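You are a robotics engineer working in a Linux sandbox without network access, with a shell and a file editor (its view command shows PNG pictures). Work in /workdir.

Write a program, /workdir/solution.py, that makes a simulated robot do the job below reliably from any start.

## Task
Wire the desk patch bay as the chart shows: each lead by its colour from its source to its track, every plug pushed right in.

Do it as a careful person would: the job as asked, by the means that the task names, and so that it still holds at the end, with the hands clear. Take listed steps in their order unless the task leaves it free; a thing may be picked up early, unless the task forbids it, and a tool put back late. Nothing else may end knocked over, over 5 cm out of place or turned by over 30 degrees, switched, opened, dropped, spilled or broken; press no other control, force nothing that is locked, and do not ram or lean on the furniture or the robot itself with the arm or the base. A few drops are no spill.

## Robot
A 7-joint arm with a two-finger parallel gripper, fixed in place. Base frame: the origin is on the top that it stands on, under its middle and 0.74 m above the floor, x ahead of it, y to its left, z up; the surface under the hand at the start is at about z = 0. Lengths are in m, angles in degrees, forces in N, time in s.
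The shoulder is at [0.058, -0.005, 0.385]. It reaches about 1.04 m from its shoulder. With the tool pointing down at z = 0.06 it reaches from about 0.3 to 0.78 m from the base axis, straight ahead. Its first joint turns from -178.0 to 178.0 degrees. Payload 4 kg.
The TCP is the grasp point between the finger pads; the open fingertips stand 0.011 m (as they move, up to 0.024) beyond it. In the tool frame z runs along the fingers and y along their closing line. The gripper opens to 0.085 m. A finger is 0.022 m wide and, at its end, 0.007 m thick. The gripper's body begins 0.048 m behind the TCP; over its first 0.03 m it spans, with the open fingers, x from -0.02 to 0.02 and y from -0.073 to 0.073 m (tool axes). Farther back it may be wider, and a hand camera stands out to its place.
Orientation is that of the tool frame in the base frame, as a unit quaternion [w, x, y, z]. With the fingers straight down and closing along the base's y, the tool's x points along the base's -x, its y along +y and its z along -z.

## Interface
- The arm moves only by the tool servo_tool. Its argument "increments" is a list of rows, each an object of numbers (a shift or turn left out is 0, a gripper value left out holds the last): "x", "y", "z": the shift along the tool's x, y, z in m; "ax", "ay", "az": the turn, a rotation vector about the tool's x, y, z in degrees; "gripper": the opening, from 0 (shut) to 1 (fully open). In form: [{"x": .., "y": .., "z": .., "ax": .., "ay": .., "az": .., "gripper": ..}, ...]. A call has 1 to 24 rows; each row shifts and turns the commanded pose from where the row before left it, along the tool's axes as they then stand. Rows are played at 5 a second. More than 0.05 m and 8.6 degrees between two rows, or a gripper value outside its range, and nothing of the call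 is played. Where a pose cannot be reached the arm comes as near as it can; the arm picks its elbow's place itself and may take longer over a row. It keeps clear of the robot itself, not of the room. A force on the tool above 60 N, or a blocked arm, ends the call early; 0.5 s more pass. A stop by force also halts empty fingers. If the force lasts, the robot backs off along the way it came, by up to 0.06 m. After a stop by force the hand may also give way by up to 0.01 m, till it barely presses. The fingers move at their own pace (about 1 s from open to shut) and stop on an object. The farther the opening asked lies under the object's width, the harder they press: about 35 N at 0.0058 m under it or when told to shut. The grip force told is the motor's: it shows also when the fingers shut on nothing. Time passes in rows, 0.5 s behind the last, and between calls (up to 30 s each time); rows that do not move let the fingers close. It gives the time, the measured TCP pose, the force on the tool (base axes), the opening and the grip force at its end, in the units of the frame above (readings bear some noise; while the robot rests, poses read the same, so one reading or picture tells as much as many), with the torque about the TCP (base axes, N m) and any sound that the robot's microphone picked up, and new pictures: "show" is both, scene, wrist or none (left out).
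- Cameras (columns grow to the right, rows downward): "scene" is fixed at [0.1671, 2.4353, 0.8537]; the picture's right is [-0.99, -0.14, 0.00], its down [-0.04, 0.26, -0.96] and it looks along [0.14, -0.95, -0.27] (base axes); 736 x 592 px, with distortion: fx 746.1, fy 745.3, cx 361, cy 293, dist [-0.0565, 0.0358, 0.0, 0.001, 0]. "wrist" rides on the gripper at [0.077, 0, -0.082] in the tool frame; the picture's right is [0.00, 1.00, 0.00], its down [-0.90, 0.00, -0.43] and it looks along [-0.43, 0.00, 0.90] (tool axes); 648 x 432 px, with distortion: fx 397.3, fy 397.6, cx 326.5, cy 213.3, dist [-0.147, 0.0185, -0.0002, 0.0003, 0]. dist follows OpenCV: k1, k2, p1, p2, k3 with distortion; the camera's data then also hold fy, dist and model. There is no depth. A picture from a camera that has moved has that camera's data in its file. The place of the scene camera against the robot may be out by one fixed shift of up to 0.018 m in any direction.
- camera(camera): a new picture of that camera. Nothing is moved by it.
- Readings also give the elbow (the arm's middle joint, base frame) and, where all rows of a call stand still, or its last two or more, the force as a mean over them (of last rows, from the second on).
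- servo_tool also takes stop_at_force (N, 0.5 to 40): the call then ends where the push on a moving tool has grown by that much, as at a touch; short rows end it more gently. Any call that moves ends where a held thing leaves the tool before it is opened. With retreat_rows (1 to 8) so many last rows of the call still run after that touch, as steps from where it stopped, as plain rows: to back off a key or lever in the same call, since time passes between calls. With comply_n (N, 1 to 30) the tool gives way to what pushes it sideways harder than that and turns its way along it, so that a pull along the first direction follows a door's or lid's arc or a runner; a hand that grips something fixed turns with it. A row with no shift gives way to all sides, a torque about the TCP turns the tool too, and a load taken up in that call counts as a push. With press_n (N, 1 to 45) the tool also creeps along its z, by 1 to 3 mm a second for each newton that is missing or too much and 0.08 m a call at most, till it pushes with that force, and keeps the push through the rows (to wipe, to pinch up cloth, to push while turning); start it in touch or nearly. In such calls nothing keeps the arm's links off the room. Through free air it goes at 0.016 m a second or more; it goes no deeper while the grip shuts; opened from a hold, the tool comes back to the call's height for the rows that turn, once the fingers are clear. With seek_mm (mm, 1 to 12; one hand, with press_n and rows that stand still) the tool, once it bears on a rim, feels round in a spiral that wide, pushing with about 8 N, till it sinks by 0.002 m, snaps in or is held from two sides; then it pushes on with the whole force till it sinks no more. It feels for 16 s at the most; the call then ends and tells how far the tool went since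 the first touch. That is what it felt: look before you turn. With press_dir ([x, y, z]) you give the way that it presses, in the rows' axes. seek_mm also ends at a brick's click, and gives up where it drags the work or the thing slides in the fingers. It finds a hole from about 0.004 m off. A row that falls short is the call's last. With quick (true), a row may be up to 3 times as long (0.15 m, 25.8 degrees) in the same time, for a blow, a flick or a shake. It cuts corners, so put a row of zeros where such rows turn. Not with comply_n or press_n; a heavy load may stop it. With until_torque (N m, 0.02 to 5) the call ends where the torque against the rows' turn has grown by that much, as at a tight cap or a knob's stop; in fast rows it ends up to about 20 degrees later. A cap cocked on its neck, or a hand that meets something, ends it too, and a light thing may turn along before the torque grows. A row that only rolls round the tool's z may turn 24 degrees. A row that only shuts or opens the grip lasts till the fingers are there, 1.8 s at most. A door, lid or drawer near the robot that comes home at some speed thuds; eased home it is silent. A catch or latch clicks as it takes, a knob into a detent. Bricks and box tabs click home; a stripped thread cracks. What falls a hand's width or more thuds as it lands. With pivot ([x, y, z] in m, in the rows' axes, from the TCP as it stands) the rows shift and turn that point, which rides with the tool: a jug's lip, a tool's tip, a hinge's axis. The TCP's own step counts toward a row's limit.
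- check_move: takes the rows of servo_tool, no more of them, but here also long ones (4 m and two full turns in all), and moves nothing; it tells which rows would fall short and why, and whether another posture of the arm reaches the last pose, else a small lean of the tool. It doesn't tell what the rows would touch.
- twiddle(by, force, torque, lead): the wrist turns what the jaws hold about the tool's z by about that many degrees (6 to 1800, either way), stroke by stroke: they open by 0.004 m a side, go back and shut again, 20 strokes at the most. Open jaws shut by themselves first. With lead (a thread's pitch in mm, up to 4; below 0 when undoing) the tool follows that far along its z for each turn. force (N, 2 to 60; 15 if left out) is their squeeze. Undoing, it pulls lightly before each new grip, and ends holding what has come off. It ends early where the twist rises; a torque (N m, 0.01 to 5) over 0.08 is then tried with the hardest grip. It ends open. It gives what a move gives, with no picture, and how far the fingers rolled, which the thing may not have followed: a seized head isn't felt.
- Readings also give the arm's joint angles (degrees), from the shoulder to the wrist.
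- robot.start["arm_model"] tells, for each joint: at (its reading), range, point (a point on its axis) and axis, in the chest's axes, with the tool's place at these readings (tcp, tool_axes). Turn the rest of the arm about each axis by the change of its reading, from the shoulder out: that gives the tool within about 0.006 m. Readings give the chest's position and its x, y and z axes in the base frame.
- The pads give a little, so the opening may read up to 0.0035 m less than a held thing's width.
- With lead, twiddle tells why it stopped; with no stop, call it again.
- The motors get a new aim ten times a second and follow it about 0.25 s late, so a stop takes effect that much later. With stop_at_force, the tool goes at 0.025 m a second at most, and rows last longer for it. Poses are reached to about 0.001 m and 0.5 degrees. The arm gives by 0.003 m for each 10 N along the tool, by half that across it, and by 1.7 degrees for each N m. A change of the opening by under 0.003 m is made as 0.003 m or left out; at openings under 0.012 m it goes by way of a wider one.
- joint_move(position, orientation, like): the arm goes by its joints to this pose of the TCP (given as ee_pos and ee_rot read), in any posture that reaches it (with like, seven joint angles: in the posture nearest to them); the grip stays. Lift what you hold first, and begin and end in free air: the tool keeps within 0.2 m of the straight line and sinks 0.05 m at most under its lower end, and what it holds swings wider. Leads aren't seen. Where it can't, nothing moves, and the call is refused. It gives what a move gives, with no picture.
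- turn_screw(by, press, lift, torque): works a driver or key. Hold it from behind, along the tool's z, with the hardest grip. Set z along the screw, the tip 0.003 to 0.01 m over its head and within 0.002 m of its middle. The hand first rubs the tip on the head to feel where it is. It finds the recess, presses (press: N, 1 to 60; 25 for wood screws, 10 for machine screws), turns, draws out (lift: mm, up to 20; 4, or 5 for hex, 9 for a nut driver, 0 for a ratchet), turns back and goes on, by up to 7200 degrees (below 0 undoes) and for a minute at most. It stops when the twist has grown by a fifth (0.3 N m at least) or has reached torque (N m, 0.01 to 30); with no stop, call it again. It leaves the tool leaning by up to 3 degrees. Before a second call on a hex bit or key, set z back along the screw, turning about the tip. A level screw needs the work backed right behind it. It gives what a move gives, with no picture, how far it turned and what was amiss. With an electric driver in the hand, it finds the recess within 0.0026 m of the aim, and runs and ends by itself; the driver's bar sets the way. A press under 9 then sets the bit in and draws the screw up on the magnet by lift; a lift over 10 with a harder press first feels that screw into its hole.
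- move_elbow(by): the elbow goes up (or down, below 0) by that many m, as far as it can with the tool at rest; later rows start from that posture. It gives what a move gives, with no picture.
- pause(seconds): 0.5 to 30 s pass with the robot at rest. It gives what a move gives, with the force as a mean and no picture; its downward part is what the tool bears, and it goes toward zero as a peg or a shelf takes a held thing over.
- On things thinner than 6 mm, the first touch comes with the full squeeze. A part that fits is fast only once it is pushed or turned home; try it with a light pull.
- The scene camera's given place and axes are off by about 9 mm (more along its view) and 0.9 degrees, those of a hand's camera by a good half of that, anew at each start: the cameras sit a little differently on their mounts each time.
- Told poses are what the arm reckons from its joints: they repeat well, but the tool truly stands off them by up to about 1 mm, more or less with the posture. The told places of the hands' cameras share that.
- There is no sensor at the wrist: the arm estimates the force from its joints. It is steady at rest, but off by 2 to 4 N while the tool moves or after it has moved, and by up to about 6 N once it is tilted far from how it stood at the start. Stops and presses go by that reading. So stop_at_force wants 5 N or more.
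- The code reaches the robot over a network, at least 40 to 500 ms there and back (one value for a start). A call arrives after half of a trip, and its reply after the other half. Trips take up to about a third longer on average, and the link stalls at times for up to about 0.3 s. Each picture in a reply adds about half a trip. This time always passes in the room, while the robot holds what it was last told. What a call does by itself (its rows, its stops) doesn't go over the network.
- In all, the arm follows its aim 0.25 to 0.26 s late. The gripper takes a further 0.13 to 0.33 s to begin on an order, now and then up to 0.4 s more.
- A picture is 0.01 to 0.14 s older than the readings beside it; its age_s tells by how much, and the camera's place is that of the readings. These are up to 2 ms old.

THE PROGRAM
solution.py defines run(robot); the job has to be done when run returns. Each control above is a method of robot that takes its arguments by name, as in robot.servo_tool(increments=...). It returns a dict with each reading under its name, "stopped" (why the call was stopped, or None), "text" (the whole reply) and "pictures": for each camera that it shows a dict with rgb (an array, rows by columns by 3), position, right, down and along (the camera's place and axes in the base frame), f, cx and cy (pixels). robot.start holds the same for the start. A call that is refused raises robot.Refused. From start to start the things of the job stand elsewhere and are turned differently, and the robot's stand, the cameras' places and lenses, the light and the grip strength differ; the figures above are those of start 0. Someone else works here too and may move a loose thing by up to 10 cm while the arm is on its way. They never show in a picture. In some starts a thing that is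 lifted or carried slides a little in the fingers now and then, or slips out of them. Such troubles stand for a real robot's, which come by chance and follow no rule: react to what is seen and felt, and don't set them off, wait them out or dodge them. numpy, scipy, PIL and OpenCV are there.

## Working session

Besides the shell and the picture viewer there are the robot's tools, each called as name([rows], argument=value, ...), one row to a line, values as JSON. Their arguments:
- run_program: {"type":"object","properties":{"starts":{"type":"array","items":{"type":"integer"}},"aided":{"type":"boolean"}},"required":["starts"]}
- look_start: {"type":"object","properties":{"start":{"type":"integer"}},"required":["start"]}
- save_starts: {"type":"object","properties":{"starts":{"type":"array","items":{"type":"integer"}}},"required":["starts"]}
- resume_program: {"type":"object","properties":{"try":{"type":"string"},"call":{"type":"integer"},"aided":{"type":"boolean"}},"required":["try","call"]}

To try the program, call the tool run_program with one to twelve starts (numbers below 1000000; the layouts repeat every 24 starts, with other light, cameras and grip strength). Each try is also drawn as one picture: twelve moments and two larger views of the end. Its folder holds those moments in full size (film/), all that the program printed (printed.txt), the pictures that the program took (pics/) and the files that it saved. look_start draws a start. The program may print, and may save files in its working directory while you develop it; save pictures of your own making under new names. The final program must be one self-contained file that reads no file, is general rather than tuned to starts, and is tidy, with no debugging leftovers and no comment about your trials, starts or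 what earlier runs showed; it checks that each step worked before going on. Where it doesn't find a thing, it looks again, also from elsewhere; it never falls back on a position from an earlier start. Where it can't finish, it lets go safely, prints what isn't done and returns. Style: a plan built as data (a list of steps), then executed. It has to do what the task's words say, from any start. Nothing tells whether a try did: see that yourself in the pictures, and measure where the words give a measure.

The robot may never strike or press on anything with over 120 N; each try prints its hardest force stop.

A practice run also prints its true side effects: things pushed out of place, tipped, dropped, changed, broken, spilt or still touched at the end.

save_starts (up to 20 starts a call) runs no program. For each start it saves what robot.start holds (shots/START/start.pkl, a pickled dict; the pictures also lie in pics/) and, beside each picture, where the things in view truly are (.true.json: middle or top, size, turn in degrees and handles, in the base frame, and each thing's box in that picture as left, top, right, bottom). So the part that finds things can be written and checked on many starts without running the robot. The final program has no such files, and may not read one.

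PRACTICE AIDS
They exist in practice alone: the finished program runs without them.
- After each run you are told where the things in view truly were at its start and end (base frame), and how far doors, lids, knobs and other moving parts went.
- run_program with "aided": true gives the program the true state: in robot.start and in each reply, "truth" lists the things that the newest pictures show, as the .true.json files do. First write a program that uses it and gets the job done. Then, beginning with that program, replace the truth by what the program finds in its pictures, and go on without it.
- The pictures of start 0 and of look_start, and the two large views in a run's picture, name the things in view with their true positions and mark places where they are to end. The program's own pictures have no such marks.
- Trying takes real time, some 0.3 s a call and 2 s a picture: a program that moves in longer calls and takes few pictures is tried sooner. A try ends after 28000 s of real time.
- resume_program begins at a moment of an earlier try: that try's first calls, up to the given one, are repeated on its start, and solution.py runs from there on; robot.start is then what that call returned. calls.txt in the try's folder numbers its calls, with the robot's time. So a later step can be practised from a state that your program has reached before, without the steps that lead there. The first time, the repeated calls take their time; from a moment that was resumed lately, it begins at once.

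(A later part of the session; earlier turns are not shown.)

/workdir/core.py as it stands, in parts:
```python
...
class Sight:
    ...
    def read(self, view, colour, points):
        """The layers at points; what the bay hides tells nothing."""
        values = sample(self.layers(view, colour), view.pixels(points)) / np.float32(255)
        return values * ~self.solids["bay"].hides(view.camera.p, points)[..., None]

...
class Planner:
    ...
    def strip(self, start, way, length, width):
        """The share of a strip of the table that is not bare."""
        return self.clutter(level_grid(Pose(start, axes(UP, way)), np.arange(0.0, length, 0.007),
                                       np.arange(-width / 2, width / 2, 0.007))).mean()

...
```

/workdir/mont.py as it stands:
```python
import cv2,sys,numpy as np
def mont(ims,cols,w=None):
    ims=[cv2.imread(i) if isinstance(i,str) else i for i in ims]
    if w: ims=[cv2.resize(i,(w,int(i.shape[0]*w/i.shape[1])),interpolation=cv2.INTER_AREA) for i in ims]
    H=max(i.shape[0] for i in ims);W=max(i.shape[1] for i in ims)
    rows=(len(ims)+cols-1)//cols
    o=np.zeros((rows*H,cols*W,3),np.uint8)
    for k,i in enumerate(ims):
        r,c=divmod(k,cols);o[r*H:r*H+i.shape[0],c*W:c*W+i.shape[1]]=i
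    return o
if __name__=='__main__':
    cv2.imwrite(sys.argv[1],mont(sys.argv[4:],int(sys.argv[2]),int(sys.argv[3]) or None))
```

```bash
cd /workdir && cat trace.py dev.py sv.py; ls runs | tail -14; for s in 5 16; do d=$(ls -d runs/037*_start$s); ls $d; tail -5 $d/printed.txt; tail -5 $d/log.txt; done
```

```text
# ---- development tracing
import pickle,time,traceback,functools
LOG=open('log.txt','w')
np.set_printoptions(precision=4,suppress=True,linewidth=170)
STATE={'t':0,'calls':0,'truth':[]}
def log(*a): print('%6.1f #%d'%(STATE['t'],STATE['calls']),*a,file=LOG,flush=True)
VIEWS=[]
def short(x):
    if isinstance(x,Plug): return 'Plug(%s %s %.2f)'%(np.round(x.middle,4),np.round(x.way,2),x.score)
    if isinstance(x,Grip): return 'Grip(%s a%d%s c%.1f %s)'%('cable%d'%(x.reach*100) if x.reach else '',x.angle,'f'*x.flip,x.cost,short(x.plug))
    if isinstance(x,Pose): return 'Pose(%s z%s)'%(np.round(x.p,3),np.round(x.R[:,2],2))
    if isinstance(x,View): return 'V%d'%x.number
    if isinstance(x,(list,tuple)): return '['+', '.join(short(y) for y in x[:3])+(' ..%d'%len(x) if len(x)>3 else '')+']'
    if isinstance(x,np.ndarray): return str(np.round(x,3))
    if isinstance(x,float): return '%.4g'%x
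    return str(x)[:80]
def hook(cls,name,after=None,before=True):
    f=getattr(cls,name)
    @functools.wraps(f)
    def g(self,*a,**k):
        if before: log('>',name,*map(short,a),k or '')
        t=time.process_time()
        try: r=f(self,*a,**k)
        except Halted as e:
            if not hasattr(e,'told'):
                e.told=1;log('!',name,e);dump()
            raise
        if after: after(self,r,a,time.process_time()-t)
        return r
    setattr(cls,name,g)
def pdir(t):
    s=np.sin(np.radians(t['tilt']));return heading(np.float64(t['yaw']-90))*s-UP*np.cos(np.radians(t['tilt']))
def err(p,colour):
    T=[t for t in STATE['truth'] if t['name']==colour+' plug']
    if not T: return ''
    t=min(T,key=lambda t:np.linalg.norm(p.at(.012)-t['centre']))
    return 'err %s tilt %d/%d'%(np.round((p.at(.012)-t['centre'])*1000,1),between(p.way,-UP),t['tilt'])
def dump():
    j=STATE.get('job')
    if not j or not j.planner: return
    h=j.holding
    pickle.dump(dict(pose=(j.arm.pose.p,j.arm.pose.R),gap=j.arm.gap,angles=j.arm.angles,pegs=j.room.pegs,cords=j.room.cords,tethers=j.room.tethers,taken=j.planner.taken,nviews=len(VIEWS),wiring=j.wiring,
        holding=h and (h[0],h[1].held.middle,h[1].held.way)),open('state%d.pkl'%STATE['calls'],'wb'))
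_init=Job.__init__
def __init(s,r): _init(s,r);STATE['job']=s
Job.__init__=__init
class Spy:
    def __init__(s,r): s.r=r;s.Refused=r.Refused;s.start=r.start
    def __getattr__(s,n):
        f=getattr(s.r,n)
        def g(**k):
            STATE['calls']+=1
            try: r=f(**k)
            except s.Refused as e: log('REFUSED',n,str(e)[:300]);raise
            STATE['t']=r.get('time_s',STATE['t']);STATE['reply']=r
            if r.get('truth'): STATE['truth']=r['truth']
            if r.get('stopped'): log('STOP',r['stopped'][:70],r['ee_pos'],r['wrist_force'])
            if r.get('sound'): log('SOUND',r['sound'])
            if n=='check_move' and 'every row is in reach' not in r['text']: log('check:',r['text'][:110].replace('\n',' '))
            if n=='joint_move': log('joint_move',r['joint angles'])
            return r
        return g
def _look(self,v,a,t): v.number=len(VIEWS);VIEWS.append(dict(told=(v.told.p,v.told.R),tool=(v.tool.p,v.tool.R),gap=v.gap,truth=[t for t in STATE['truth'] if 'plug' in t['name'] or 'lead' in t['name']],png=cv2.imencode('.png',v.image)[1].tobytes()));log('view',len(VIEWS)-1,np.round(v.camera.p,2))
hook(Arm,'look',_look,False)
for n in ('first_end','second_end','fetch','take','insert','find_the_bay','read_the_chart','survey_the_table','put_down','straighten','make_room','mend','comb'): hook(Job,n)
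hook(Job,'measure_the_bay',lambda s,r,a,t:log('bay',s.bay.p,bearing(s.bay.R[:,0]),s.arm.lens.mount.p,s.wiring))
hook(Job,'press',lambda s,r,a,t:log('pressed',a,s.arm.pose.p,s.arm.force,s.arm.gap),False)
hook(Job,'checked',lambda s,r,a,t:log('checked',r and short(r.plug),err(r.plug,a[0]) if r and r.radius>.004 else ''),False)
hook(Sight,'plugs',lambda s,r,a,t:log('plugs',a[1],[short(p)+err(p,a[1]) for p in r]),False)
HELD=[]
def _held(s,r,a,t):
    c=s.holding[0];w=r.moved(s.arm.pose);log('in hand',short(r),s.arm.gap,err(w,c))
    HELD.append((len(VIEWS)-1,c,r.middle,r.way,[t for t in STATE['truth'] if t['name']==c+' plug']))
hook(Job,'measure_held',_held,False)
def mir(s,v): return v@s.bay.R*[s.planner.side,1,1]
def _found(s,r,a,t):
    o=[]
    for p in r[0]:
        c=mir(s,p.middle-flat(s.bay.p));o.append('(%.3f %.3f %.3f h%d)'%(*c,bearing(mir(s,p.way))%360))
        if s.plugged(a[0]): c=mir(s,p.middle-flat(s.planner.mouth(s.ends(a[0])[0])));o.append('r%d D%d'%(np.linalg.norm(c[:2])*1000,bearing(c)%360))
    log('found',a[0],*o)
hook(Job,'find',_found,False)
TRACKS=[]
_follow=Arm.follow
def follow(s,path,*a,**k):
    q=s.angles.copy();p0=s.pose;r=_follow(s,path,*a,**k);TRACKS.append((q,[(p.p,p.R) for p in [p0,*path]],s.angles.copy(),r))
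    if not r: log('fell short',s.angles)
    return r
Arm.follow=follow
_sp=stands_proud
def stands_proud(v,m):
    r=_sp(v,m);T=[t for t in STATE['truth'] if t['name'].endswith('plug') and np.linalg.norm(flat(t['centre']-m))<.01]
    log('proud %.1f'%(r*1000),[t['centre'][2] for t in T]);return r
deg=lambda s,v:round(bearing(v@s.bay.R*[s.side,1,1])%360)
hook(Planner,'to_second',lambda s,r,a,t:len(a)>3 or log('to second',[(round(float(x[0]),1),x[1].angle,round(bearing(x[2]@s.bay.R*[s.side,1,1])%360),round(float(x[3][3].p[2]),2)) for x in r],'%.1fs'%t),False)
hook(Room,'travel',lambda s,r,a,t:r or log('travel failed',short(a[0])),False)
hook(Planner,'to_first',lambda s,r,a,t:len(a)<3 or log('to first',a[1],[(round(float(x[0]),1),deg(s,x[1].middle-flat(s.mouth(a[0][0]))),deg(s,x[2]),int(x[3][4].p[2]*1000)) for x in r],'%.1fs'%t),False)
hook(Planner,'lanes',lambda s,r,a,t:log('lanes',len(r),short(r[:1]),'%.1fs'%t),False)
hook(Planner,'any_grips',lambda s,r,a,t:log('any grips',len(a[1]),short(r),'%.1fs'%t),False)
hook(Sight,'cable',lambda s,r,a,t:CORDS.append((a[1],r,[v.number for v in a[0]])),False)
CORDS=[]
hook(Job,'trace',lambda s,r,a,t:log('traced',[(''.join(str(int(np.clip(q.score+.5,0,9))) for q in S),int(sum(wrap(bearing(b.way)-bearing(a.way)) for a,b in zip(S[6:],S[7:])))) for S in r]),False)
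hook(Job,'survey_the_cables',lambda s,r,a,t:dump(),False)
_run=run
def run(robot):
    try: _run(Spy(robot))
    except Exception: log(traceback.format_exc()[-300:])
    finally:
        pickle.dump(TRACKS,open('tracks.pkl','wb'))
        pickle.dump((CORDS,HELD),open('cords.pkl','wb'))
        pickle.dump(VIEWS,open('views.pkl','wb'))
from core import *
import pickle,glob,os,time
from mont import mont
np.set_printoptions(precision=4,suppress=True,linewidth=170)
def lastrun(k=-1): return sorted(glob.glob('/workdir/runs/*/'))[k]
def startof(d): return int(d.rstrip('/').split('start')[-1].split('_')[0])
def load(d,err=None):
    s=pickle.load(open(f'/workdir/shots/{startof(d)%24}/start.pkl','rb'))
    class R: start=s
    arm=Arm(R);V=[]
    for x in pickle.load(open(d+'views.pkl','rb')):
        v=View.__new__(View);v.lens=arm.lens;v.told=Pose(*x['told']);v.tool=Pose(*x['tool']);v.gap=x['gap'];v.image=x['rgb'] if 'rgb' in x else cv2.imdecode(np.frombuffer(x['png'],np.uint8),1);v.grey=v.rgb.mean(2);v.layers={};V.append(v)
    return arm,V
def tri(vs,px):
    A=np.zeros((3,3));b=np.zeros(3)
    for v,p in zip(vs,px):
        r=unit(v.rays(np.array(p,float)));M=np.eye(3)-np.outer(r,r);A+=M;b+=M@v.camera.p
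    return np.linalg.solve(A,b)
def bgr(v): return v.rgb[...,::-1].astype(np.uint8).copy()
def world(d,first=3):
    """rebuilds calibration, sight, planner from a run's views"""
    arm,V=load(d)
    import re
    L=open(d+'log.txt').read()
    idx=lambda name:int(re.search(r'view (\d+)',L[L.index('> '+name):]).group(1))
    a,b=idx('measure_the_bay'),idx('survey_the_table')
    fr=[f for f in map(find_bay,V[:a]) if f][0]
    fr=facing_front(calibrate(arm.lens,V[:a],fr)[0],V[:a])
    ch=find_chart(V[a-1],fr)
    if not ch or not read_chart(V[a-1],ch[1],table_grey(V[:a],fr)): fr=Pose(fr.p,turn(UP,180)@fr.R);ch=find_chart(V[a-1],fr);print('flipped',d)
    grey=table_grey(V[:a],fr)
    fr,n=calibrate(arm.lens,V[a:b],fr)
    room=Room(arm);room.solids.update(chart_solids(ch[0]));room.add_bay(fr)
    sight=Sight(fr,room,grey);room.front=-fr.R[:,1]
    return arm,V,room,sight,Planner(room,sight)
def lastof(s,pre=''): return sorted(glob.glob(f'/workdir/runs/{pre}*_start{s}/'))[-1]
def state(d,n):
    arm,V,room,sight,pl=world(d)
    S=pickle.load(open(d+'state%d.pkl'%n,'rb'))
    arm.pose=Pose(*S['pose']);arm.gap=S['gap'];arm.angles=S['angles'];room.pegs.update(S['pegs']);room.tethers=S['tethers'];room.cords=S['cords'];pl.taken=S['taken']
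    return arm,V[:S['nviews']],room,sight,pl,S
# sv.py start cols scale views... : montage of the views of the last run of a start
import sys,pickle,cv2,glob,numpy as np
from mont import mont
def views(s,pre=''):
    d=sorted(glob.glob(f'/workdir/runs/{pre}*_start{s}/'))[-1];return d,pickle.load(open(d+'views.pkl','rb'))
def img(V,k,scale,tag=''):
    im=cv2.imdecode(np.frombuffer(V[k]['png'],np.uint8),1)[...,::-1].copy()
    im=cv2.resize(im,None,fx=scale,fy=scale,interpolation=cv2.INTER_AREA);cv2.putText(im,'%s%d'%(tag,k),(3,14),0,.5,(0,255,255),1);return im
if __name__=='__main__':
    cols,scale=int(sys.argv[1]),float(sys.argv[2]);ims=[]
    for a in sys.argv[3:]:
        s,ks=a.split(':');d,V=views(s)
        for k in ks.split(','):
            r=[int(x) for x in k.split('-')]
            ims+=[img(V,i,scale,s+':') for i in range(r[0],r[-1]+1)]
    cv2.imwrite('v/a.png',mont(ims,cols))
035_start7
035_start8
037_start12
037_start13
037_start14
037_start15
037_start16
037_start18
037_start20
037_start3
037_start4
037_start5
037_start6
037_start9
calls.txt
film
film.png
log.txt
pics
printed.txt
solution.py
state123.pkl
state191.pkl
state282.pkl
state361.pkl
state419.pkl
state512.pkl
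state562.pkl
1027.7 #584 plugs green ['Plug([0.6938 0.4302 0.0065] [-0.78  0.63 -0.  ] 0.85)err [ 1.5 -1.3 -0.5] tilt 89/90', 'Plug([0.7215 0.4655 0.0066] [-0.79  0.62 -0.  ] 0.83)err [ 1.1 -1.1 -0.5] tilt 89/90']
1037.4 #587 view 113 [0.73 0.34 0.36]
1037.4 #587 plugs green ['Plug([0.6931 0.4308 0.0074] [-0.76  0.65 -0.05] 0.86)err [ 1.  -0.5 -0.2] tilt 87/90', 'Plug([0.7209 0.466  0.0071] [-0.76  0.65 -0.03] 0.85)err [ 0.7 -0.2 -0.3] tilt 88/90']
1037.4 #587 found green (-0.315 -0.124 0.007 h274) (-0.360 -0.129 0.007 h274)
1037.4 #587 traced [('22222222222222222222222', 187), ('22222222222222222222222', -183)]
calls.txt
film
film.png
log.txt
pics
printed.txt
solution.py
state143.pkl
state204.pkl
state307.pkl
state366.pkl
 610.2 #391 checked Plug([ 0.2739 -0.2623  0.0065] [-0.72  0.69  0.  ] 0.95) err [1.2 1.  0.5] tilt 90/90
 615.6 #396 view 77 [ 0.28 -0.27  0.2 ]
 615.6 #396 in hand Plug([-0.0033  0.0009  0.0249] [0.72 0.02 0.69] 3.97) 0.0127 err [1.5 1.1 0.1] tilt 91/90
 615.6 #396 to first None [(0.5, 288, 265, 126), (0.7, 288, 265, 126), (0.9, 278, 255, 126)] 0.7s
 646.0 #411 view 78 [0.33 0.13 0.4 ]
```

```bash
cd /workdir && ./ev.sh 6 9 12 13 15 18 5 16
```

```text
== runs/037_start6/log.txt
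#48 fir yellow: J p-0.2 J
#144 sec yellow: r199D249h299 straighten r192D274h328 p10.8 p10.0 p0.0
#247 fir red: fetch c17 p11.4 p0.4
#366 sec red: r202D227h193 p17.0 p0.0
#434 fir blue: fetch c17 [#469 the fingers shut to 2.8 mm]
#473 fir blue: fetch J p0.6
#590 sec blue: r235D276h302 p-0.2
#645 fir green: fetch c19 p6.4 p0.0
#755 sec green: r229D295h242 [#787 the arm fell short of its way] seek
#793 sec green: J r95D161h265 straighten c15 r120D217h131 p0.4
#897 fir orange: fetch J [#982 there is no way to the orange lead's first socket]
#993 fir orange: J p0.0
#1076 sec orange: r230D279h301 p4.2 p4.2 comb seek p0.0
#1169 fir white: J [#1187 the fingers came down on something]
#1217 fir white: [#1235 the fingers came down on something]
#1239 fir white: [#1257 the fingers came down on something] STOP#1258(the held thing left the tool; the comma)
#1261 fir white: p0.2
#1331 sec white: r232D269h250 J p0.0 J
== runs/037_start9/log.txt
#55 fir white: fetch J p10.4 p10.0 p0.8 J
#204 sec white: r194D269h306 p0.6
#259 fir orange: fetch J [#361 there is no way to the orange lead's first socket]
#376 fir orange: J [#422 there is no way to the orange lead's first socket]
#499 fir orange: J p-0.2
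#553 sec orange: r103D253h284 p11.0 p0.0
#621 fir green: J p10.2 p0.0
#703 sec green: r182D295h333 straighten r209D267h297 p0.2
#781 fir blue: p-0.4
#837 sec blue: r245D275h262 p4.0 p5.0 comb seek p4.4 comb p4.4 comb p5.2 [#976 the plug did not go home]
#980 men blue: p5.0 p5.2 comb p5.0 comb p4.0 comb p5.6 [#1089 the plug did not go home]
#1093 men blue: p5.0 p4.4 comb p4.2 comb p3.6 comb p5.0 [#1201 the plug did not go home]
#1208 fir red: J p-0.2
#1287 sec red: r224D281h306 seek p0.4
#1341 fir yellow: p-0.4
#1395 sec yellow: r240D265h229 J p-0.2 J
#1470 men blue: p4.6 p4.0 comb p4.8 comb p4.8 comb p5.0 [#1580 the plug did not go home]
#1584 men blue: p4.6 p4.6 comb p4.0 comb p4.4 comb p4.4 [#1693 the plug did not go home]
#1697 men blue: p4.0 p4.6 comb p4.8 comb p4.4 comb p4.4 [#1805 the plug did not go home]
#1809 men blue: p3.8 p4.8 comb p4.2 comb p5.6 comb p5.8 [#1920 the plug did not go home]
== runs/037_start12/log.txt
#50 fir yellow: J p11.4 p0.4 J
#234 sec yellow: r200D284h336 J p0.0
#294 fir red: fetch p10.0 p0.0
#408 sec red: r231D241h217 [#422 the fingers came down on something]
#426 sec red: r234D241h214 seek p4.2 p4.2 comb seek p4.0 comb p0.4 J
#558 fir blue: J [#627 there is no way to the blue lead's first socket]
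#644 fir blue: J [#702 there is no way to the blue lead's first socket] J
#807 fir blue: J fetch fetch J [#1117 the fingers shut to 4.4 mm]
#1121 fir blue: [#1147 the fingers shut to 5.3 mm]
#1156 fir green: fetch c17 [#1190 the fingers shut to 3.5 mm]
#1194 fir green: fetch c19 p0.2
#1306 sec green: r209D243h211 p10.6 p0.0
#1369 fir orange: [#1402 the fingers came down on something]
#1406 fir orange: fetch fetch [#1478 the fingers came down on something]
#1482 fir orange: fetch J p11.6 p0.2 J
#1635 sec orange: r154D262h250 straighten r160D271h262 p0.0
#1710 fir white: p0.2
#1771 sec white: r178D216h176 straighten r240D243h222 straighten r232D235h209 J straighten [#1885 the second white plug can't be gripped]
#1889 sec white: r233D245h222 straighten r228D234h211 J p4.4 p0.2 J
#2029 fir blue: J p10.6 p0.2 J
#2174 sec blue: r169D258h286 [#2209 the fingers came down on something]
#2213 sec blue: r168D237h279 p1.0 p0.0 J
== runs/037_start13/log.txt
#59 fir yellow: fetch J p-0.4 J
#273 sec yellow: r196D244h301 straighten J r195D265h317 J p0.2
#388 fir red: fetch seek p10.2 p-0.2
#504 sec red: r229D233h204 [#530 the arm fell short of its way] seek
#536 sec red: J r157D169h113 p18.6 p-0.4 J
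#629 fir blue: J [#689 there is no way to the blue lead's first socket]
#704 fir blue: J p-0.2
#793 sec blue: r101D271h132 seek p-0.4 J
#853 fir green: p10.2 p-0.2
#928 sec green: r75D295h358 seek p4.8 p0.0
#1008 fir orange: fetch J [#1135 there is no way to the orange lead's first socket]
#1572 fir orange: J p0.4
#1654 sec orange: r211D259h268 STOP#1689(the arm was blocked (arm near the robot) STOP#1691(the arm was blocked (arm near the robot) p12.8 p0.2
#1722 fir white: J p7.0 p0.2
#1798 sec white: r251D238h229 straighten r238D234h217 straighten r238D234h216 straighten [#1864 the second white plug can't be gripped]
#1868 sec white: r238D243h228 straighten r237D234h218 straighten r238D244h228 straighten [#1941 the second white plug can't be gripped]
#1945 sec white: r242D234h216 straighten r235D244h227 straighten r241D253h240 straighten [#2009 the second white plug can't be gripped]
#2013 sec white: r231D235h216 straighten r235D244h226 straighten J r237D254h241 straighten [#2086 the second white plug can't be gripped]
#2090 sec white: r232D235h215 straighten J r234D244h228 straighten r235D254h239 straighten c5 c5 c7 c15 [#2169 the second white plug can't be gripped]
#2173 sec white: r214D217h193 straighten r235D234h219 J straighten J r233D264h253 straighten c5 c5 c9 c15 [#2278 the second white plug can't be gripped]
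#2282 sec white: r193D204h179 straighten c9 r233D231h228 p-0.2
== runs/037_start15/log.txt
#57 fir yellow: J p0.0 J
#164 sec yellow: r206D241h285 [#179 the fingers came down on something]
#183 sec yellow: r203D242h290 seek p21.0 p0.2
#246 fir red: fetch c19 J c19 c19 J [#397 there is no way to the red lead's first socket] J
#487 fir red: J fetch J c17 J fetch p-0.2
#690 sec red: r239D245h208 [#716 the arm fell short of its way] seek
#722 sec red: J r91D151h68 p-0.2
#848 fir blue: J p10.2 p0.2
#1043 sec blue: r221D290h314 p4.4 p4.4 comb seek seek p0.4
#1141 fir green: fetch c19 J [#1177 the fingers shut to 3.5 mm]
#1181 fir green: fetch c15 [#1247 the fingers shut to 23.2 mm]
#1251 fir green: [#1268 the fingers shut to 20.0 mm]
#1272 fir green: fetch [#1313 the fingers shut to 19.5 mm]
#1317 fir green: fetch [#1364 the fingers shut to 19.2 mm]
#1371 fir orange: fetch J p11.4 p0.2
#1517 sec orange: r182D262h254 J p0.8
#1583 fir white: seek p26.2 p28.4 p28.4 p28.2 p1.0 [#1680 the plug did not go home]
#1684 men white: p26.6 p29.8 p27.8 p29.2 p29.4 [#1736 the plug did not go home]
#1740 men white: p26.6 p29.6 p19.4 p18.8 p29.8 [#1791 the plug did not go home]
#1795 sec white: r216D242h214 straighten r236D255h233 p11.0 p0.0
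#1883 men white: p26.2 p28.0 p0.8
#1962 fir green: fetch J [#2010 the fingers shut to 19.5 mm]
#2014 fir green: fetch STOP#2062(the held thing left the tool; the comma) [#2062 a move was stopped: stopped in row 2: the held thing left the tool; th] J
#2080 fir green: fetch c13 fetch p10.0 p4.6 comb seek p4.8 comb p4.6 comb p4.2 [#2335 the plug did not go home]
#2339 men green: p4.0 p4.0 comb p4.6 comb seek p4.4 comb p4.6 [#2446 the plug did not go home]
#2450 men green: p4.4 p4.8 comb p4.8 comb STOP#2523(the force on the tool passed its limit ) p4.4 comb seek p4.4 [#2556 the plug did not go home]
#2560 sec green: r122D283h322 p0.4
#2619 men green: p4.2 p5.0 comb p4.4 comb p4.6 comb p3.8 [#2729 the plug did not go home]
#2733 men green: p3.8 p3.8 comb seek p4.2 comb p4.2 comb p4.0 [#2840 the plug did not go home]
== runs/037_start18/log.txt
#50 fir white: fetch J p9.6 p-0.2 J
#186 sec white: r184D307h343 straighten c5 r222D285h312 p1.2 p0.6
#280 fir orange: fetch J seek seek seek [#384 the orange plug did not find its socket]
#398 fir orange: fetch fetch p0.0
#566 sec orange: r72D246h22 straighten c7 c7 c7 c7 c9 c7 c9 c9 c11 c11 c15 c13 c15 [#587 the fingers shut to 0.0 mm]
#591 sec orange: r73D245h20 straighten c7 c7 c7 c7 r110D230h240 straighten c7 c7 c7 c7 c7 r78D260h45 straighten c5 [#679 the second orange plug can't be gripped]
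#683 sec orange: r80D253h40 straighten c7 c7 c7 c7 c7 r73D265h40 p4.0 p7.4 p3.2 comb seek p-2.8
#826 fir green: J p0.4
#900 sec green: r212D270h297 p0.8
#955 fir blue: fetch c17 p0.4
#1055 sec blue: r225D273h229 straighten c5 c17 c5 c13 c17 c11 c15 r263D266h258 p26.2 p0.6
#1159 fir red: J p0.8 J
#1260 sec red: r250D273h295 p0.2
#1318 fir yellow: p0.6
#1375 sec yellow: r245D258h238 straighten c5 c9 J r259D267h257 straighten J r239D274h256 straighten [#1455 the second yellow plug can't be gripped]
#1459 sec yellow: r239D273h256 p10.8 p0.6
== runs/037_start5/log.txt
#51 fir yellow: J p0.2
#123 sec yellow: r181D278h316 p6.4 p0.2
#194 fir red: fetch c19 J [#282 there is no way to the red lead's first socket]
#297 fir red: J p-0.2
#361 sec red: r243D239h219 p0.4 J
#422 fir blue: p10.4 p0.4
#512 sec blue: r216D281h305 p-0.2
#565 fir green: fetch
== runs/037_start16/log.txt
#50 fir yellow: J p0.2 J
#143 sec yellow: r195D244h285 p1.6 p0.2
#207 fir red: fetch p0.2
#307 sec red: r218D215h187 p0.0 J
#369 fir blue:
```

```bash
cd /workdir && awk '/#78[0-9] > first_end blue/,/#980/' runs/037_start9/log.txt | grep -v "^.*check:" | cut -c1-200 | head -120
```

```text
1650.5 #781 > first_end blue 
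1685.4 #784 view 134 [ 0.68 -0.43  0.36]
1685.4 #784 plugs blue ['Plug([ 0.6088 -0.4285  0.0074] [-0.25 -0.97 -0.05] 0.86)err [-0.3  0.9 -0.2] tilt 87/90', 'Plug([ 0.565  -0.4179  0.0069] [-0.23 -0.97 -0.02] 0.86)err [ 0.3  0.4 -0.4] tilt 88
1691.8 #787 view 135 [ 0.51 -0.44  0.36]
1691.8 #787 plugs blue ['Plug([ 0.6088 -0.4283  0.0069] [-0.25 -0.97 -0.02] 0.91)err [-0.1  1.  -0.3] tilt 88/90', 'Plug([ 0.5651 -0.4176  0.0069] [-0.23 -0.97 -0.02] 0.91)err [ 0.4  0.7 -0.4] tilt 88
1691.8 #787 found blue (-0.313 -0.181 0.007 h239) (-0.275 -0.205 0.007 h238)
1691.8 #787 traced [('22222222222222222222222', 183), ('22222222222222222222222', -162)]
1691.8 #787 > take blue Grip( a40 c0.3 Plug([ 0.6088 -0.4283  0.0069] [-0.25 -0.97 -0.02] 1.00)) [V134, V135] [Pose([ 0.613 -0.412  0.085] z[-0.19 -0.73 -0.66]), Pose([ 0.56  -0.373  0.37 ] z[-0. -0. 
1727.5 #790 view 136 [ 0.62 -0.38  0.2 ]
1727.5 #790 checked Plug([ 0.6087 -0.4285  0.0068] [-0.24 -0.97 -0.02] 0.95) err [-0.2  0.8 -0.4] tilt 89/90
1731.8 #792 view 137 [ 0.61 -0.4   0.16]
1731.8 #792 checked Plug([ 0.6086 -0.4297  0.0065] [-0.23 -0.97  0.  ] 0.95) err [-0.2 -0.4 -0.5] tilt 90/90
1740.5 #797 view 138 [ 0.62 -0.4   0.2 ]
1740.5 #797 in hand Plug([-0.0044 -0.0003  0.0264] [0.67 0.02 0.75] 4.06) 0.0129 err [-0.5 -0.6 -1.5] tilt 92/91
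1740.5 #797 to first None [(1.6, 275, 235, 128), (1.7, 255, 235, 128), (1.9, 265, 235, 128)] 1.1s
1762.8 #804 view 139 [ 0.22 -0.32  0.44]
1762.8 #804 in hand Plug([-0.0051  0.0002  0.026 ] [0.67 0.02 0.74] 3.71) 0.0129 err [-0.2  1.1 -0.5] tilt 45/44
1809.9 #809 > insert [0, 1] [-0.175 -0.985  0.   ] 
1811.2 #810 view 140 [0.47 0.08 0.14]
1811.2 #810 in hand Plug([-0.0058  0.0004  0.0263] [0.64 0.01 0.77] 4.26) 0.0132 err [-0.5 -1.8  0.2] tilt 1/1
1822.3 #816 pressed (np.float64(11.5),) [ 0.4461 -0.0305  0.0876] [-1.8  0.2  8.6] 0.0129
1826.8 #818 pressed (np.float64(20.5),) [ 0.4461 -0.0303  0.0799] [-3.9  0.8 20.2] 0.0129
1831.2 #821 view 141 [0.47 0.08 0.1 ]
1831.2 #821 proud -0.4 [0.052]
1843.8 #828 view 142 [0.49 0.16 0.35]
1850.7 #831 view 143 [ 0.49 -0.04  0.45]
1858.3 #834 view 144 [ 0.65 -0.01  0.4 ]
1865.0 #837 view 145 [ 0.65 -0.2   0.4 ]
1865.0 #837 > second_end blue 
1873.1 #840 view 146 [ 0.42 -0.29  0.32]
1873.1 #840 plugs blue ['Plug([ 0.251  -0.2057  0.0071] [-0.6  -0.8  -0.03] 0.85)err [-0.2  0.7 -0.3] tilt 88/90']
1878.8 #843 view 147 [ 0.27 -0.36  0.32]
1878.8 #843 plugs blue ['Plug([ 0.2518 -0.2054  0.0078] [-0.61 -0.79 -0.07] 0.88)err [ 0.4  1.2 -0. ] tilt 85/90', 'Plug([ 0.4192 -0.0018  0.0536] [ 0.69 -0.42  0.58] 0.43)err [-14.5  43.1   8.6] tilt
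1878.8 #843 found blue (0.097 -0.277 0.008 h262) r245 D275
1878.8 #843 to second [(19.8, 30, 265, 0.18), (20.6, 30, 275, 0.18), (20.7, 35, 265, 0.18), (21.1, 40, 265, 0.18), (21.7, 35, 275, 0.18)] 6.1s
1878.8 #843 > take blue Grip( a30 c4.3 Plug([ 0.2518 -0.2054  0.0078] [-0.61 -0.79 -0.07] 1.00)) [V146, V147] [Pose([ 0.272 -0.183  0.064] z[-0.51 -0.65 -0.56]), Pose([ 0.306 -0.157  0.14 ] z[ 0.  0. 
1878.8 #843 travel failed Pose([ 0.278 -0.172  0.081] z[-0.51 -0.65 -0.56])
1878.8 #843 > take blue Grip( a30 c4.3 Plug([ 0.2518 -0.2054  0.0078] [-0.61 -0.79 -0.07] 1.00)) [V146, V147] [Pose([ 0.272 -0.183  0.064] z[-0.51 -0.65 -0.56]), Pose([ 0.306 -0.157  0.14 ] z[ 0.  0. 
1878.8 #843 travel failed Pose([ 0.278 -0.172  0.081] z[-0.51 -0.65 -0.56])
1878.8 #843 > take blue Grip( a35 c6.5 Plug([ 0.2518 -0.2054  0.0078] [-0.61 -0.79 -0.07] 1.00)) [V146, V147] [Pose([ 0.271 -0.185  0.065] z[-0.48 -0.61 -0.63]), Pose([ 0.306 -0.157  0.14 ] z[ 0.  0. 
1921.4 #848 view 148 [ 0.28 -0.16  0.2 ]
1921.4 #848 checked Plug([ 0.2515 -0.2057  0.0078] [-0.61 -0.79 -0.07] 0.92) err [ 0.3  0.8 -0. ] tilt 85/90
1924.9 #850 view 149 [ 0.27 -0.18  0.16]
1924.9 #850 checked Plug([ 0.2509 -0.2068  0.0065] [-0.6 -0.8 -0. ] 0.95) err [-0.2 -0.4 -0.5] tilt 89/90
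1933.5 #855 view 150 [ 0.28 -0.17  0.18]
1933.5 #855 in hand Plug([-0.004  -0.0006  0.0255] [ 0.58 -0.01  0.82] 4.17) 0.0132 err [-0.4 -0.1  0.1] tilt 86/86
1953.9 #862 > insert [1, 3] [-0.644 -0.765  0.   ] 
1955.2 #863 view 151 [0.64 0.03 0.15]
1955.2 #863 in hand Plug([-0.0054  0.0009  0.026 ] [ 0.58 -0.01  0.81] 3.90) 0.0132 err [-0.1 -1.9  0.4] tilt 0/1
1966.1 #869 pressed (np.float64(13.8),) [ 0.568  -0.0582  0.0918] [-6.3  0.2 12.7] 0.0132
1970.5 #871 pressed (np.float64(22.8),) [ 0.5681 -0.058   0.0849] [-8.   0.4 22.7] 0.0132
1975.4 #874 view 152 [0.64 0.03 0.11]
1975.4 #874 proud 4.0 [0.056]
1985.1 #879 pressed (np.float64(15.7),) [ 0.5597 -0.0688  0.1126] [-3.3 -0.5 15.3] 0.0069
1989.4 #881 pressed (np.float64(27.3),) [ 0.5607 -0.0678  0.1096] [-6.6  0.8 26.8] 0.0072
1995.5 #885 view 153 [0.63 0.02 0.14]
1995.5 #885 proud 5.0 [0.056]
1995.5 #885 > comb Pose([ 0.559 -0.069  0.072] z[-0.37 -0.45 -0.81]) 
2001.1 #888 STOP stopped in row 4: the force on the tool changed by as much as was aske [0.5582, -0.0657, 0.0764] [-0.2, -2.8, -2.7]
2038.1 #909 pressed (np.float64(18.0),) [ 0.5596 -0.0688  0.1126] [-7.2  0.3 17.7] 0.0072
2042.6 #911 pressed (np.float64(31.2),) [ 0.5606 -0.0671  0.1072] [-5.7  1.  31. ] 0.0081
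2048.7 #915 view 154 [0.63 0.02 0.13]
2048.7 #915 proud 4.4 [0.056]
2048.7 #915 > comb Pose([ 0.559 -0.069  0.072] z[-0.37 -0.45 -0.81]) 
2092.8 #939 pressed (np.float64(23.3),) [ 0.5589 -0.0692  0.11  ] [-7.1 -0.6 23.7] 0.0075
2097.2 #941 pressed (np.float64(40.1),) [ 0.5593 -0.0684  0.1052] [-7.8  0.5 40.2] 0.0084
2103.4 #945 view 155 [0.63 0.02 0.13]
2103.4 #945 proud 4.4 [0.055]
2103.4 #945 > comb Pose([ 0.559 -0.069  0.072] z[-0.37 -0.45 -0.81]) 
2146.5 #969 pressed (np.float64(26.099999999999998),) [ 0.5602 -0.0682  0.1106] [-9.1  0.5 26.1] 0.0072
2150.9 #971 pressed (np.float64(43.7),) [ 0.5607 -0.0668  0.1059] [-10.    1.4  44.7] 0.0081
2162.5 #976 view 156 [0.63 0.02 0.13]
2162.5 #976 proud 5.2 [0.056]
2162.5 #976 ! insert the plug did not go home
2162.5 #976 > put_down 
2169.3 #980 > mend blue 
```

```bash
cd /workdir && python3 sv.py 3 0.75 9:142,143,144,145,151,152,153,155,157
```

```text
(no output)
```

View /workdir/v/a.png

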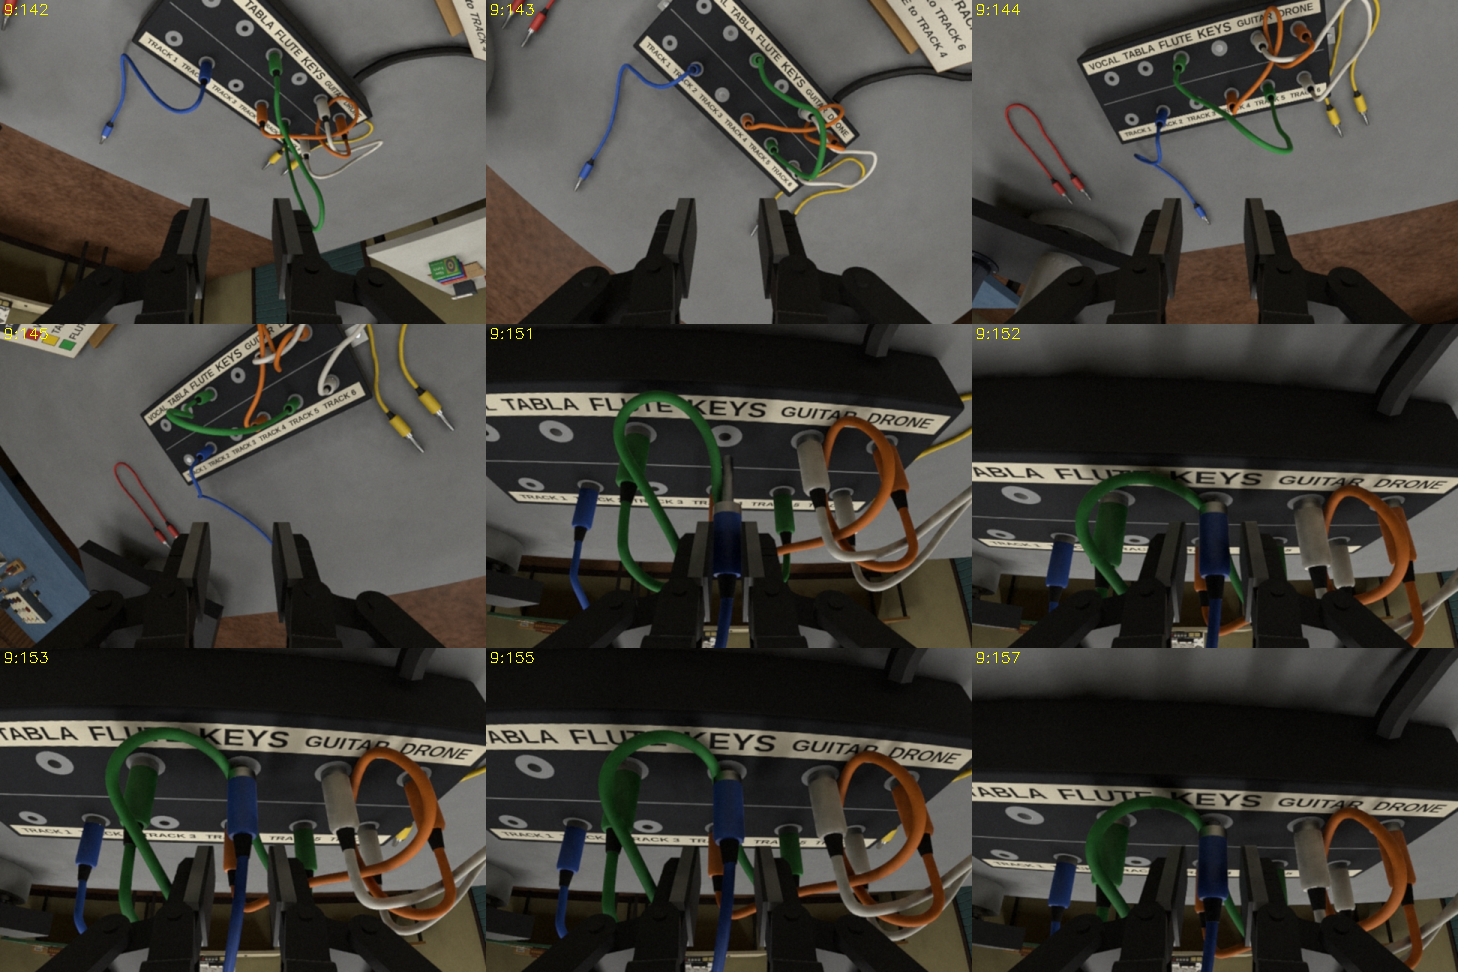

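```bash
cd /workdir && cat > pin.py <<'E'
# pin.py run: hover view and stall view for each comb
import sys,re,glob
run=sys.argv[1];args=[]
for d in sorted(glob.glob(f'runs/{run}_start*/')):
    try: L=open(d+'log.txt').read().split('\n')
    except: continue
    s=d.split('start')[-1].strip('/');seen=None;last=None;ins=None
    for i,l in enumerate(L):
        m=re.search(r'view (\d+)',l)
        if m: last=int(m[1])
        if '> insert' in l: ins=l;hover=None;pre=last
        if ins and 'pressed' in l and hover is None: hover=last
        if '> comb' in l and ins!=seen: seen=ins;print(s,ins[:60],pre,hover,last);args.append(f'{s}:{hover},{last}')
print(' '.join(args))
E
python3 pin.py 037
```

```text
12  645.5 #448 > insert [1, 0] [-1.    -0.001  0.   ]  70 72 74
14 1483.0 #680 > insert [0, 1] [ 0.905 -0.425  0.   ]  133 134 136
15 2012.6 #1067 > insert [0, 1] [ 1.    -0.003  0.   ]  132 133 135
15 4706.3 #2223 > insert [0, 4] [-0.864  0.503  0.   ]  343 344 346
15 5386.1 #2587 > insert [1, 2] [-1.     0.003  0.   ]  365 366 373
18 1454.7 #732 > insert [1, 5] [-0.564 -0.826  0.   ]  153 156 159
6 2823.0 #1097 > insert [0, 3] [ 0.001 -1.     0.   ]  206 207 209
9 1953.9 #862 > insert [1, 3] [-0.644 -0.765  0.   ]  150 151 153
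9 3201.3 #1428 > insert [1, 1] [-0.644 -0.765  0.   ]  211 212 219
12:72,74 14:134,136 15:133,135 15:344,346 15:366,373 18:156,159 6:207,209 9:151,153 9:212,219
```

```bash
cd /workdir && python3 sv.py 4 0.7 12:72,74 15:133,135 15:344,346 18:156,159 6:207,209 15:366,373
```

```text
(no output)
```

View /workdir/v/a.png

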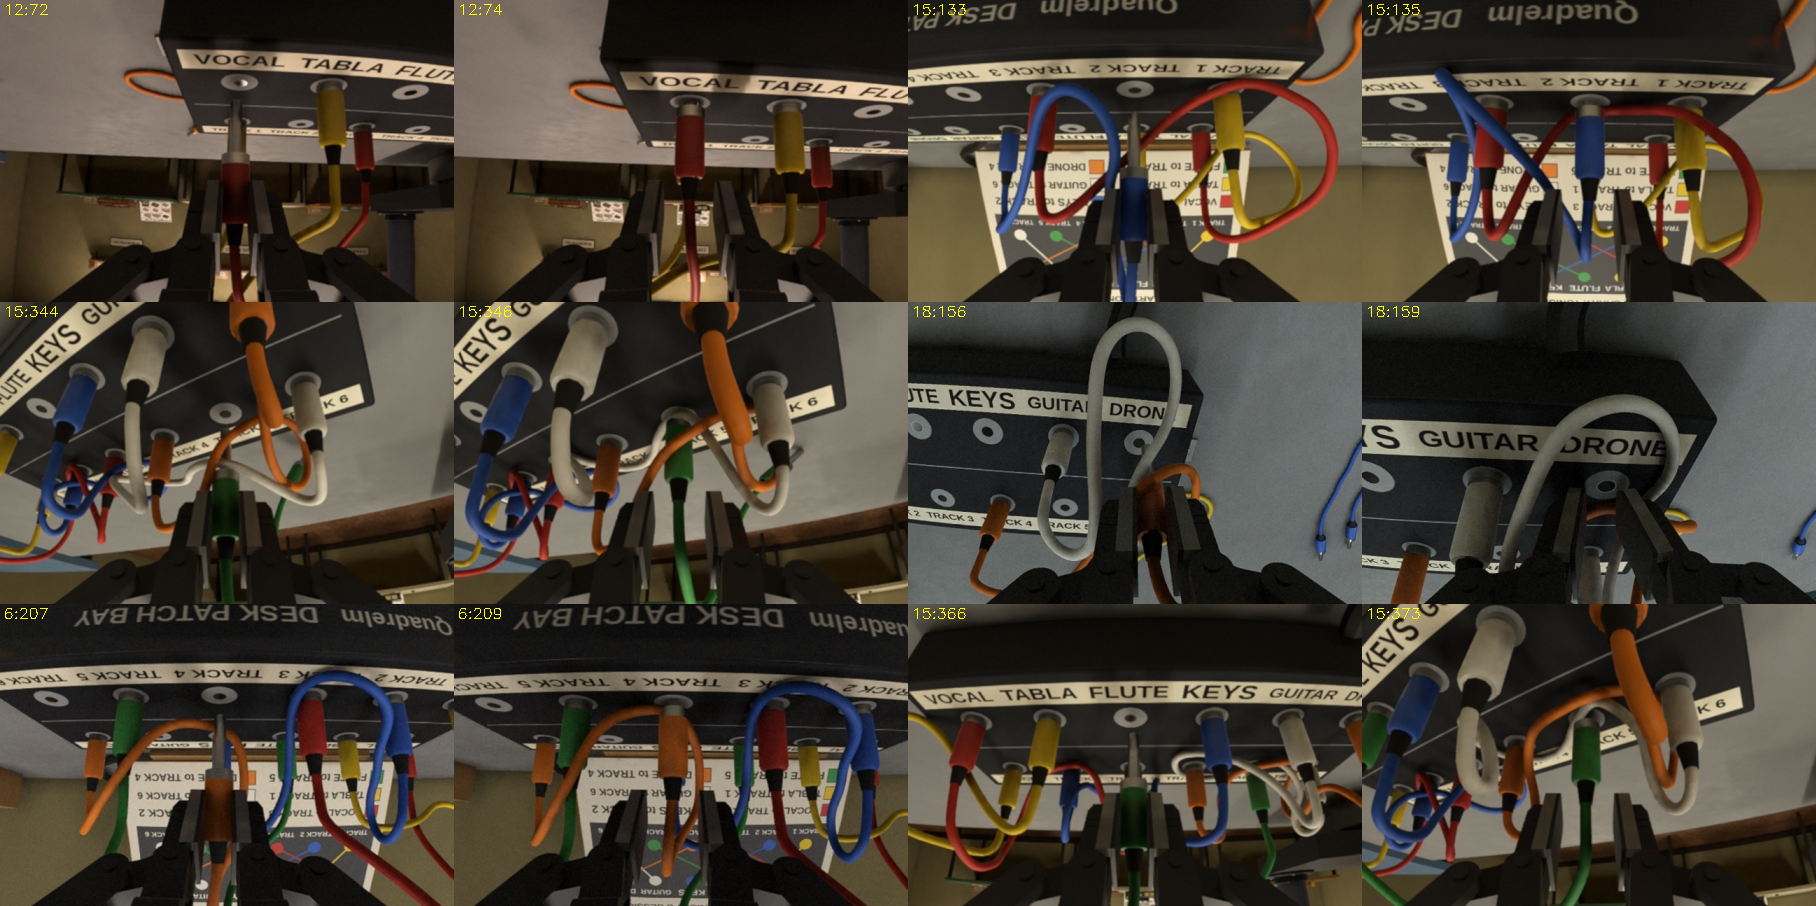

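```bash
cd /workdir && sed -n '885,910p' runs/037_start9/calls.txt | cut -c1-260; awk '/#683 > second_end/,/#826/' runs/037_start18/log.txt | grep -v "check:" | cut -c1-220 | tail -42; ls runs/037_start18/film
```

```text
885 2140.2 s servo_tool
886 2142.1 s servo_tool
887 2143.4 s servo_tool
888 2146.5 s servo_tool
889 2147.8 s servo_tool
890 2150.9 s servo_tool
891 2152.4 s servo_tool
892 2153.6 s servo_tool
893 2154.9 s servo_tool
894 2161.2 s servo_tool
895 2162.5 s servo_tool
896 2164.2 s servo_tool
897 2165.8 s servo_tool
898 2167.8 s servo_tool
899 2169.3 s servo_tool
900 2169.9 s check_move
901 2172.2 s servo_tool
902 2173.9 s servo_tool
903 2178.0 s servo_tool
904 2179.3 s servo_tool
905 2180.6 s servo_tool
906 2182.7 s servo_tool
907 2184.0 s servo_tool
908 2186.1 s servo_tool
909 2187.4 s servo_tool
910 2190.4 s servo_tool
1419.1 #716 plugs orange ['Plug([ 0.4641 -0.173   0.0086] [-0.09  0.99 -0.11] 0.69)']
1419.1 #716 found orange (-0.030 -0.105 0.009 h40) r73 D265
1419.1 #716 to second [(19.7, 30, 260, 0.18), (19.9, 30, 270, 0.18), (20.0, 35, 265, 0.18), (20.2, 40, 265, 0.18), (21.3, 35, 275, 0.18)] 1.1s
1419.1 #716 > take orange Grip( a30 c11.4 Plug([ 0.4641 -0.173   0.0086] [-0.09  0.99 -0.11] 1.00)) [V148, V149, V150] [Pose([ 0.471 -0.184  0.065] z[-0.07  0.8  -0.59]), Pose([ 0.466 -0.192  0.14 ] z[ 0.  0. -1.]), Pose
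1434.0 #721 view 151 [ 0.46 -0.23  0.18]
1434.0 #721 checked Plug([ 0.4643 -0.1728  0.0076] [-0.11  0.99 -0.06] 0.81) 
1437.0 #723 view 152 [ 0.46 -0.21  0.14]
1437.0 #723 checked Plug([ 0.4597 -0.17    0.0067] [-0.08  1.   -0.01] 0.68) 
1444.2 #728 view 153 [ 0.47 -0.2   0.16]
1444.2 #728 in hand Plug([-0.0055  0.0002  0.0279] [ 0.27 -0.05  0.96] 3.66) 0.0137 
1454.7 #732 > insert [1, 5] [-0.564 -0.826  0.   ] 
1455.8 #733 view 154 [ 0.68 -0.05  0.18]
1455.8 #733 in hand Plug([-0.0051 -0.0011  0.0296] [ 0.39 -0.06  0.92] 3.50) 0.0127 
1459.5 #735 view 155 [ 0.68 -0.05  0.17]
1459.5 #735 in hand Plug([-0.0107 -0.0011  0.0309] [ 0.17 -0.06  0.98] 3.04) 0.0127 
1464.0 #737 view 156 [ 0.67 -0.05  0.19]
1464.0 #737 in hand Plug([-0.0091 -0.0013  0.0329] [ 0.32 -0.08  0.94] 3.40) 0.0127 
1488.6 #742 pressed (10,) [ 0.6354 -0.129   0.1141] [5.4 2.  8.1] 0.0127
1492.4 #744 pressed (np.float64(15.4),) [ 0.6357 -0.1287  0.1139] [ 3.2  2.3 15.3] 0.0127
1496.2 #746 pressed (np.float64(24.4),) [ 0.6387 -0.1246  0.1112] [ 1.8  4.2 23.9] 0.0127
1501.8 #751 view 157 [ 0.68 -0.04  0.15]
1501.8 #751 proud 4.0 []
1510.5 #756 pressed (np.float64(18.299999999999997),) [ 0.6219 -0.1402  0.0761] [0.1 0.7 6.8] 0.0
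1514.5 #758 pressed (np.float64(29.9),) [ 0.6227 -0.1407  0.0716] [-7.5  4.6 30.6] 0.0
1520.5 #763 view 158 [ 0.67 -0.06  0.12]
1520.5 #763 proud 7.4 []
1529.3 #768 pressed (np.float64(20.1),) [ 0.6228 -0.1398  0.0716] [-0.6  1.  10.3] 0.0
1533.3 #770 pressed (np.float64(33.3),) [ 0.6232 -0.1405  0.0707] [-8.2  3.3 34.3] 0.0
1538.4 #774 view 159 [ 0.67 -0.06  0.12]
1538.4 #774 proud 3.2 []
1538.4 #774 > comb Pose([ 0.621 -0.14   0.073] z[-0.14 -0.3  -0.94]) 
1548.2 #777 STOP stopped in row 4: the force on the tool changed by as much as was aske [0.6226, -0.136, 0.0758] [3.0, 0.1, 4.3]
1665.2 #798 pressed (np.float64(26.0),) [ 0.6213 -0.1398  0.0711] [-5.9  2.8 25. ] 0.0
1669.3 #800 pressed (np.float64(42.8),) [ 0.6212 -0.1398  0.071 ] [-10.5   3.7  43.6] 0.0
1675.7 #805 view 160 [ 0.67 -0.06  0.12]
1675.7 #805 proud -2.8 []
1687.7 #813 view 161 [0.58 0.06 0.4 ]
1692.5 #816 view 162 [ 0.55 -0.1   0.45]
1698.3 #819 view 163 [ 0.32 -0.2   0.4 ]
1703.7 #823 view 164 [ 0.49 -0.29  0.41]
1703.7 #823 > make_room green 
1709.3 #826 view 165 [ 0.41 -0.3   0.5 ]
00_0s.png
01_70s.png
02_160s.png
03_248s.png
04_488s.png
05_771s.png
06_1055s.png
07_1455s.png
08_2010s.png
09_2382s.png
10_2799s.png
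11_3296s.png
```

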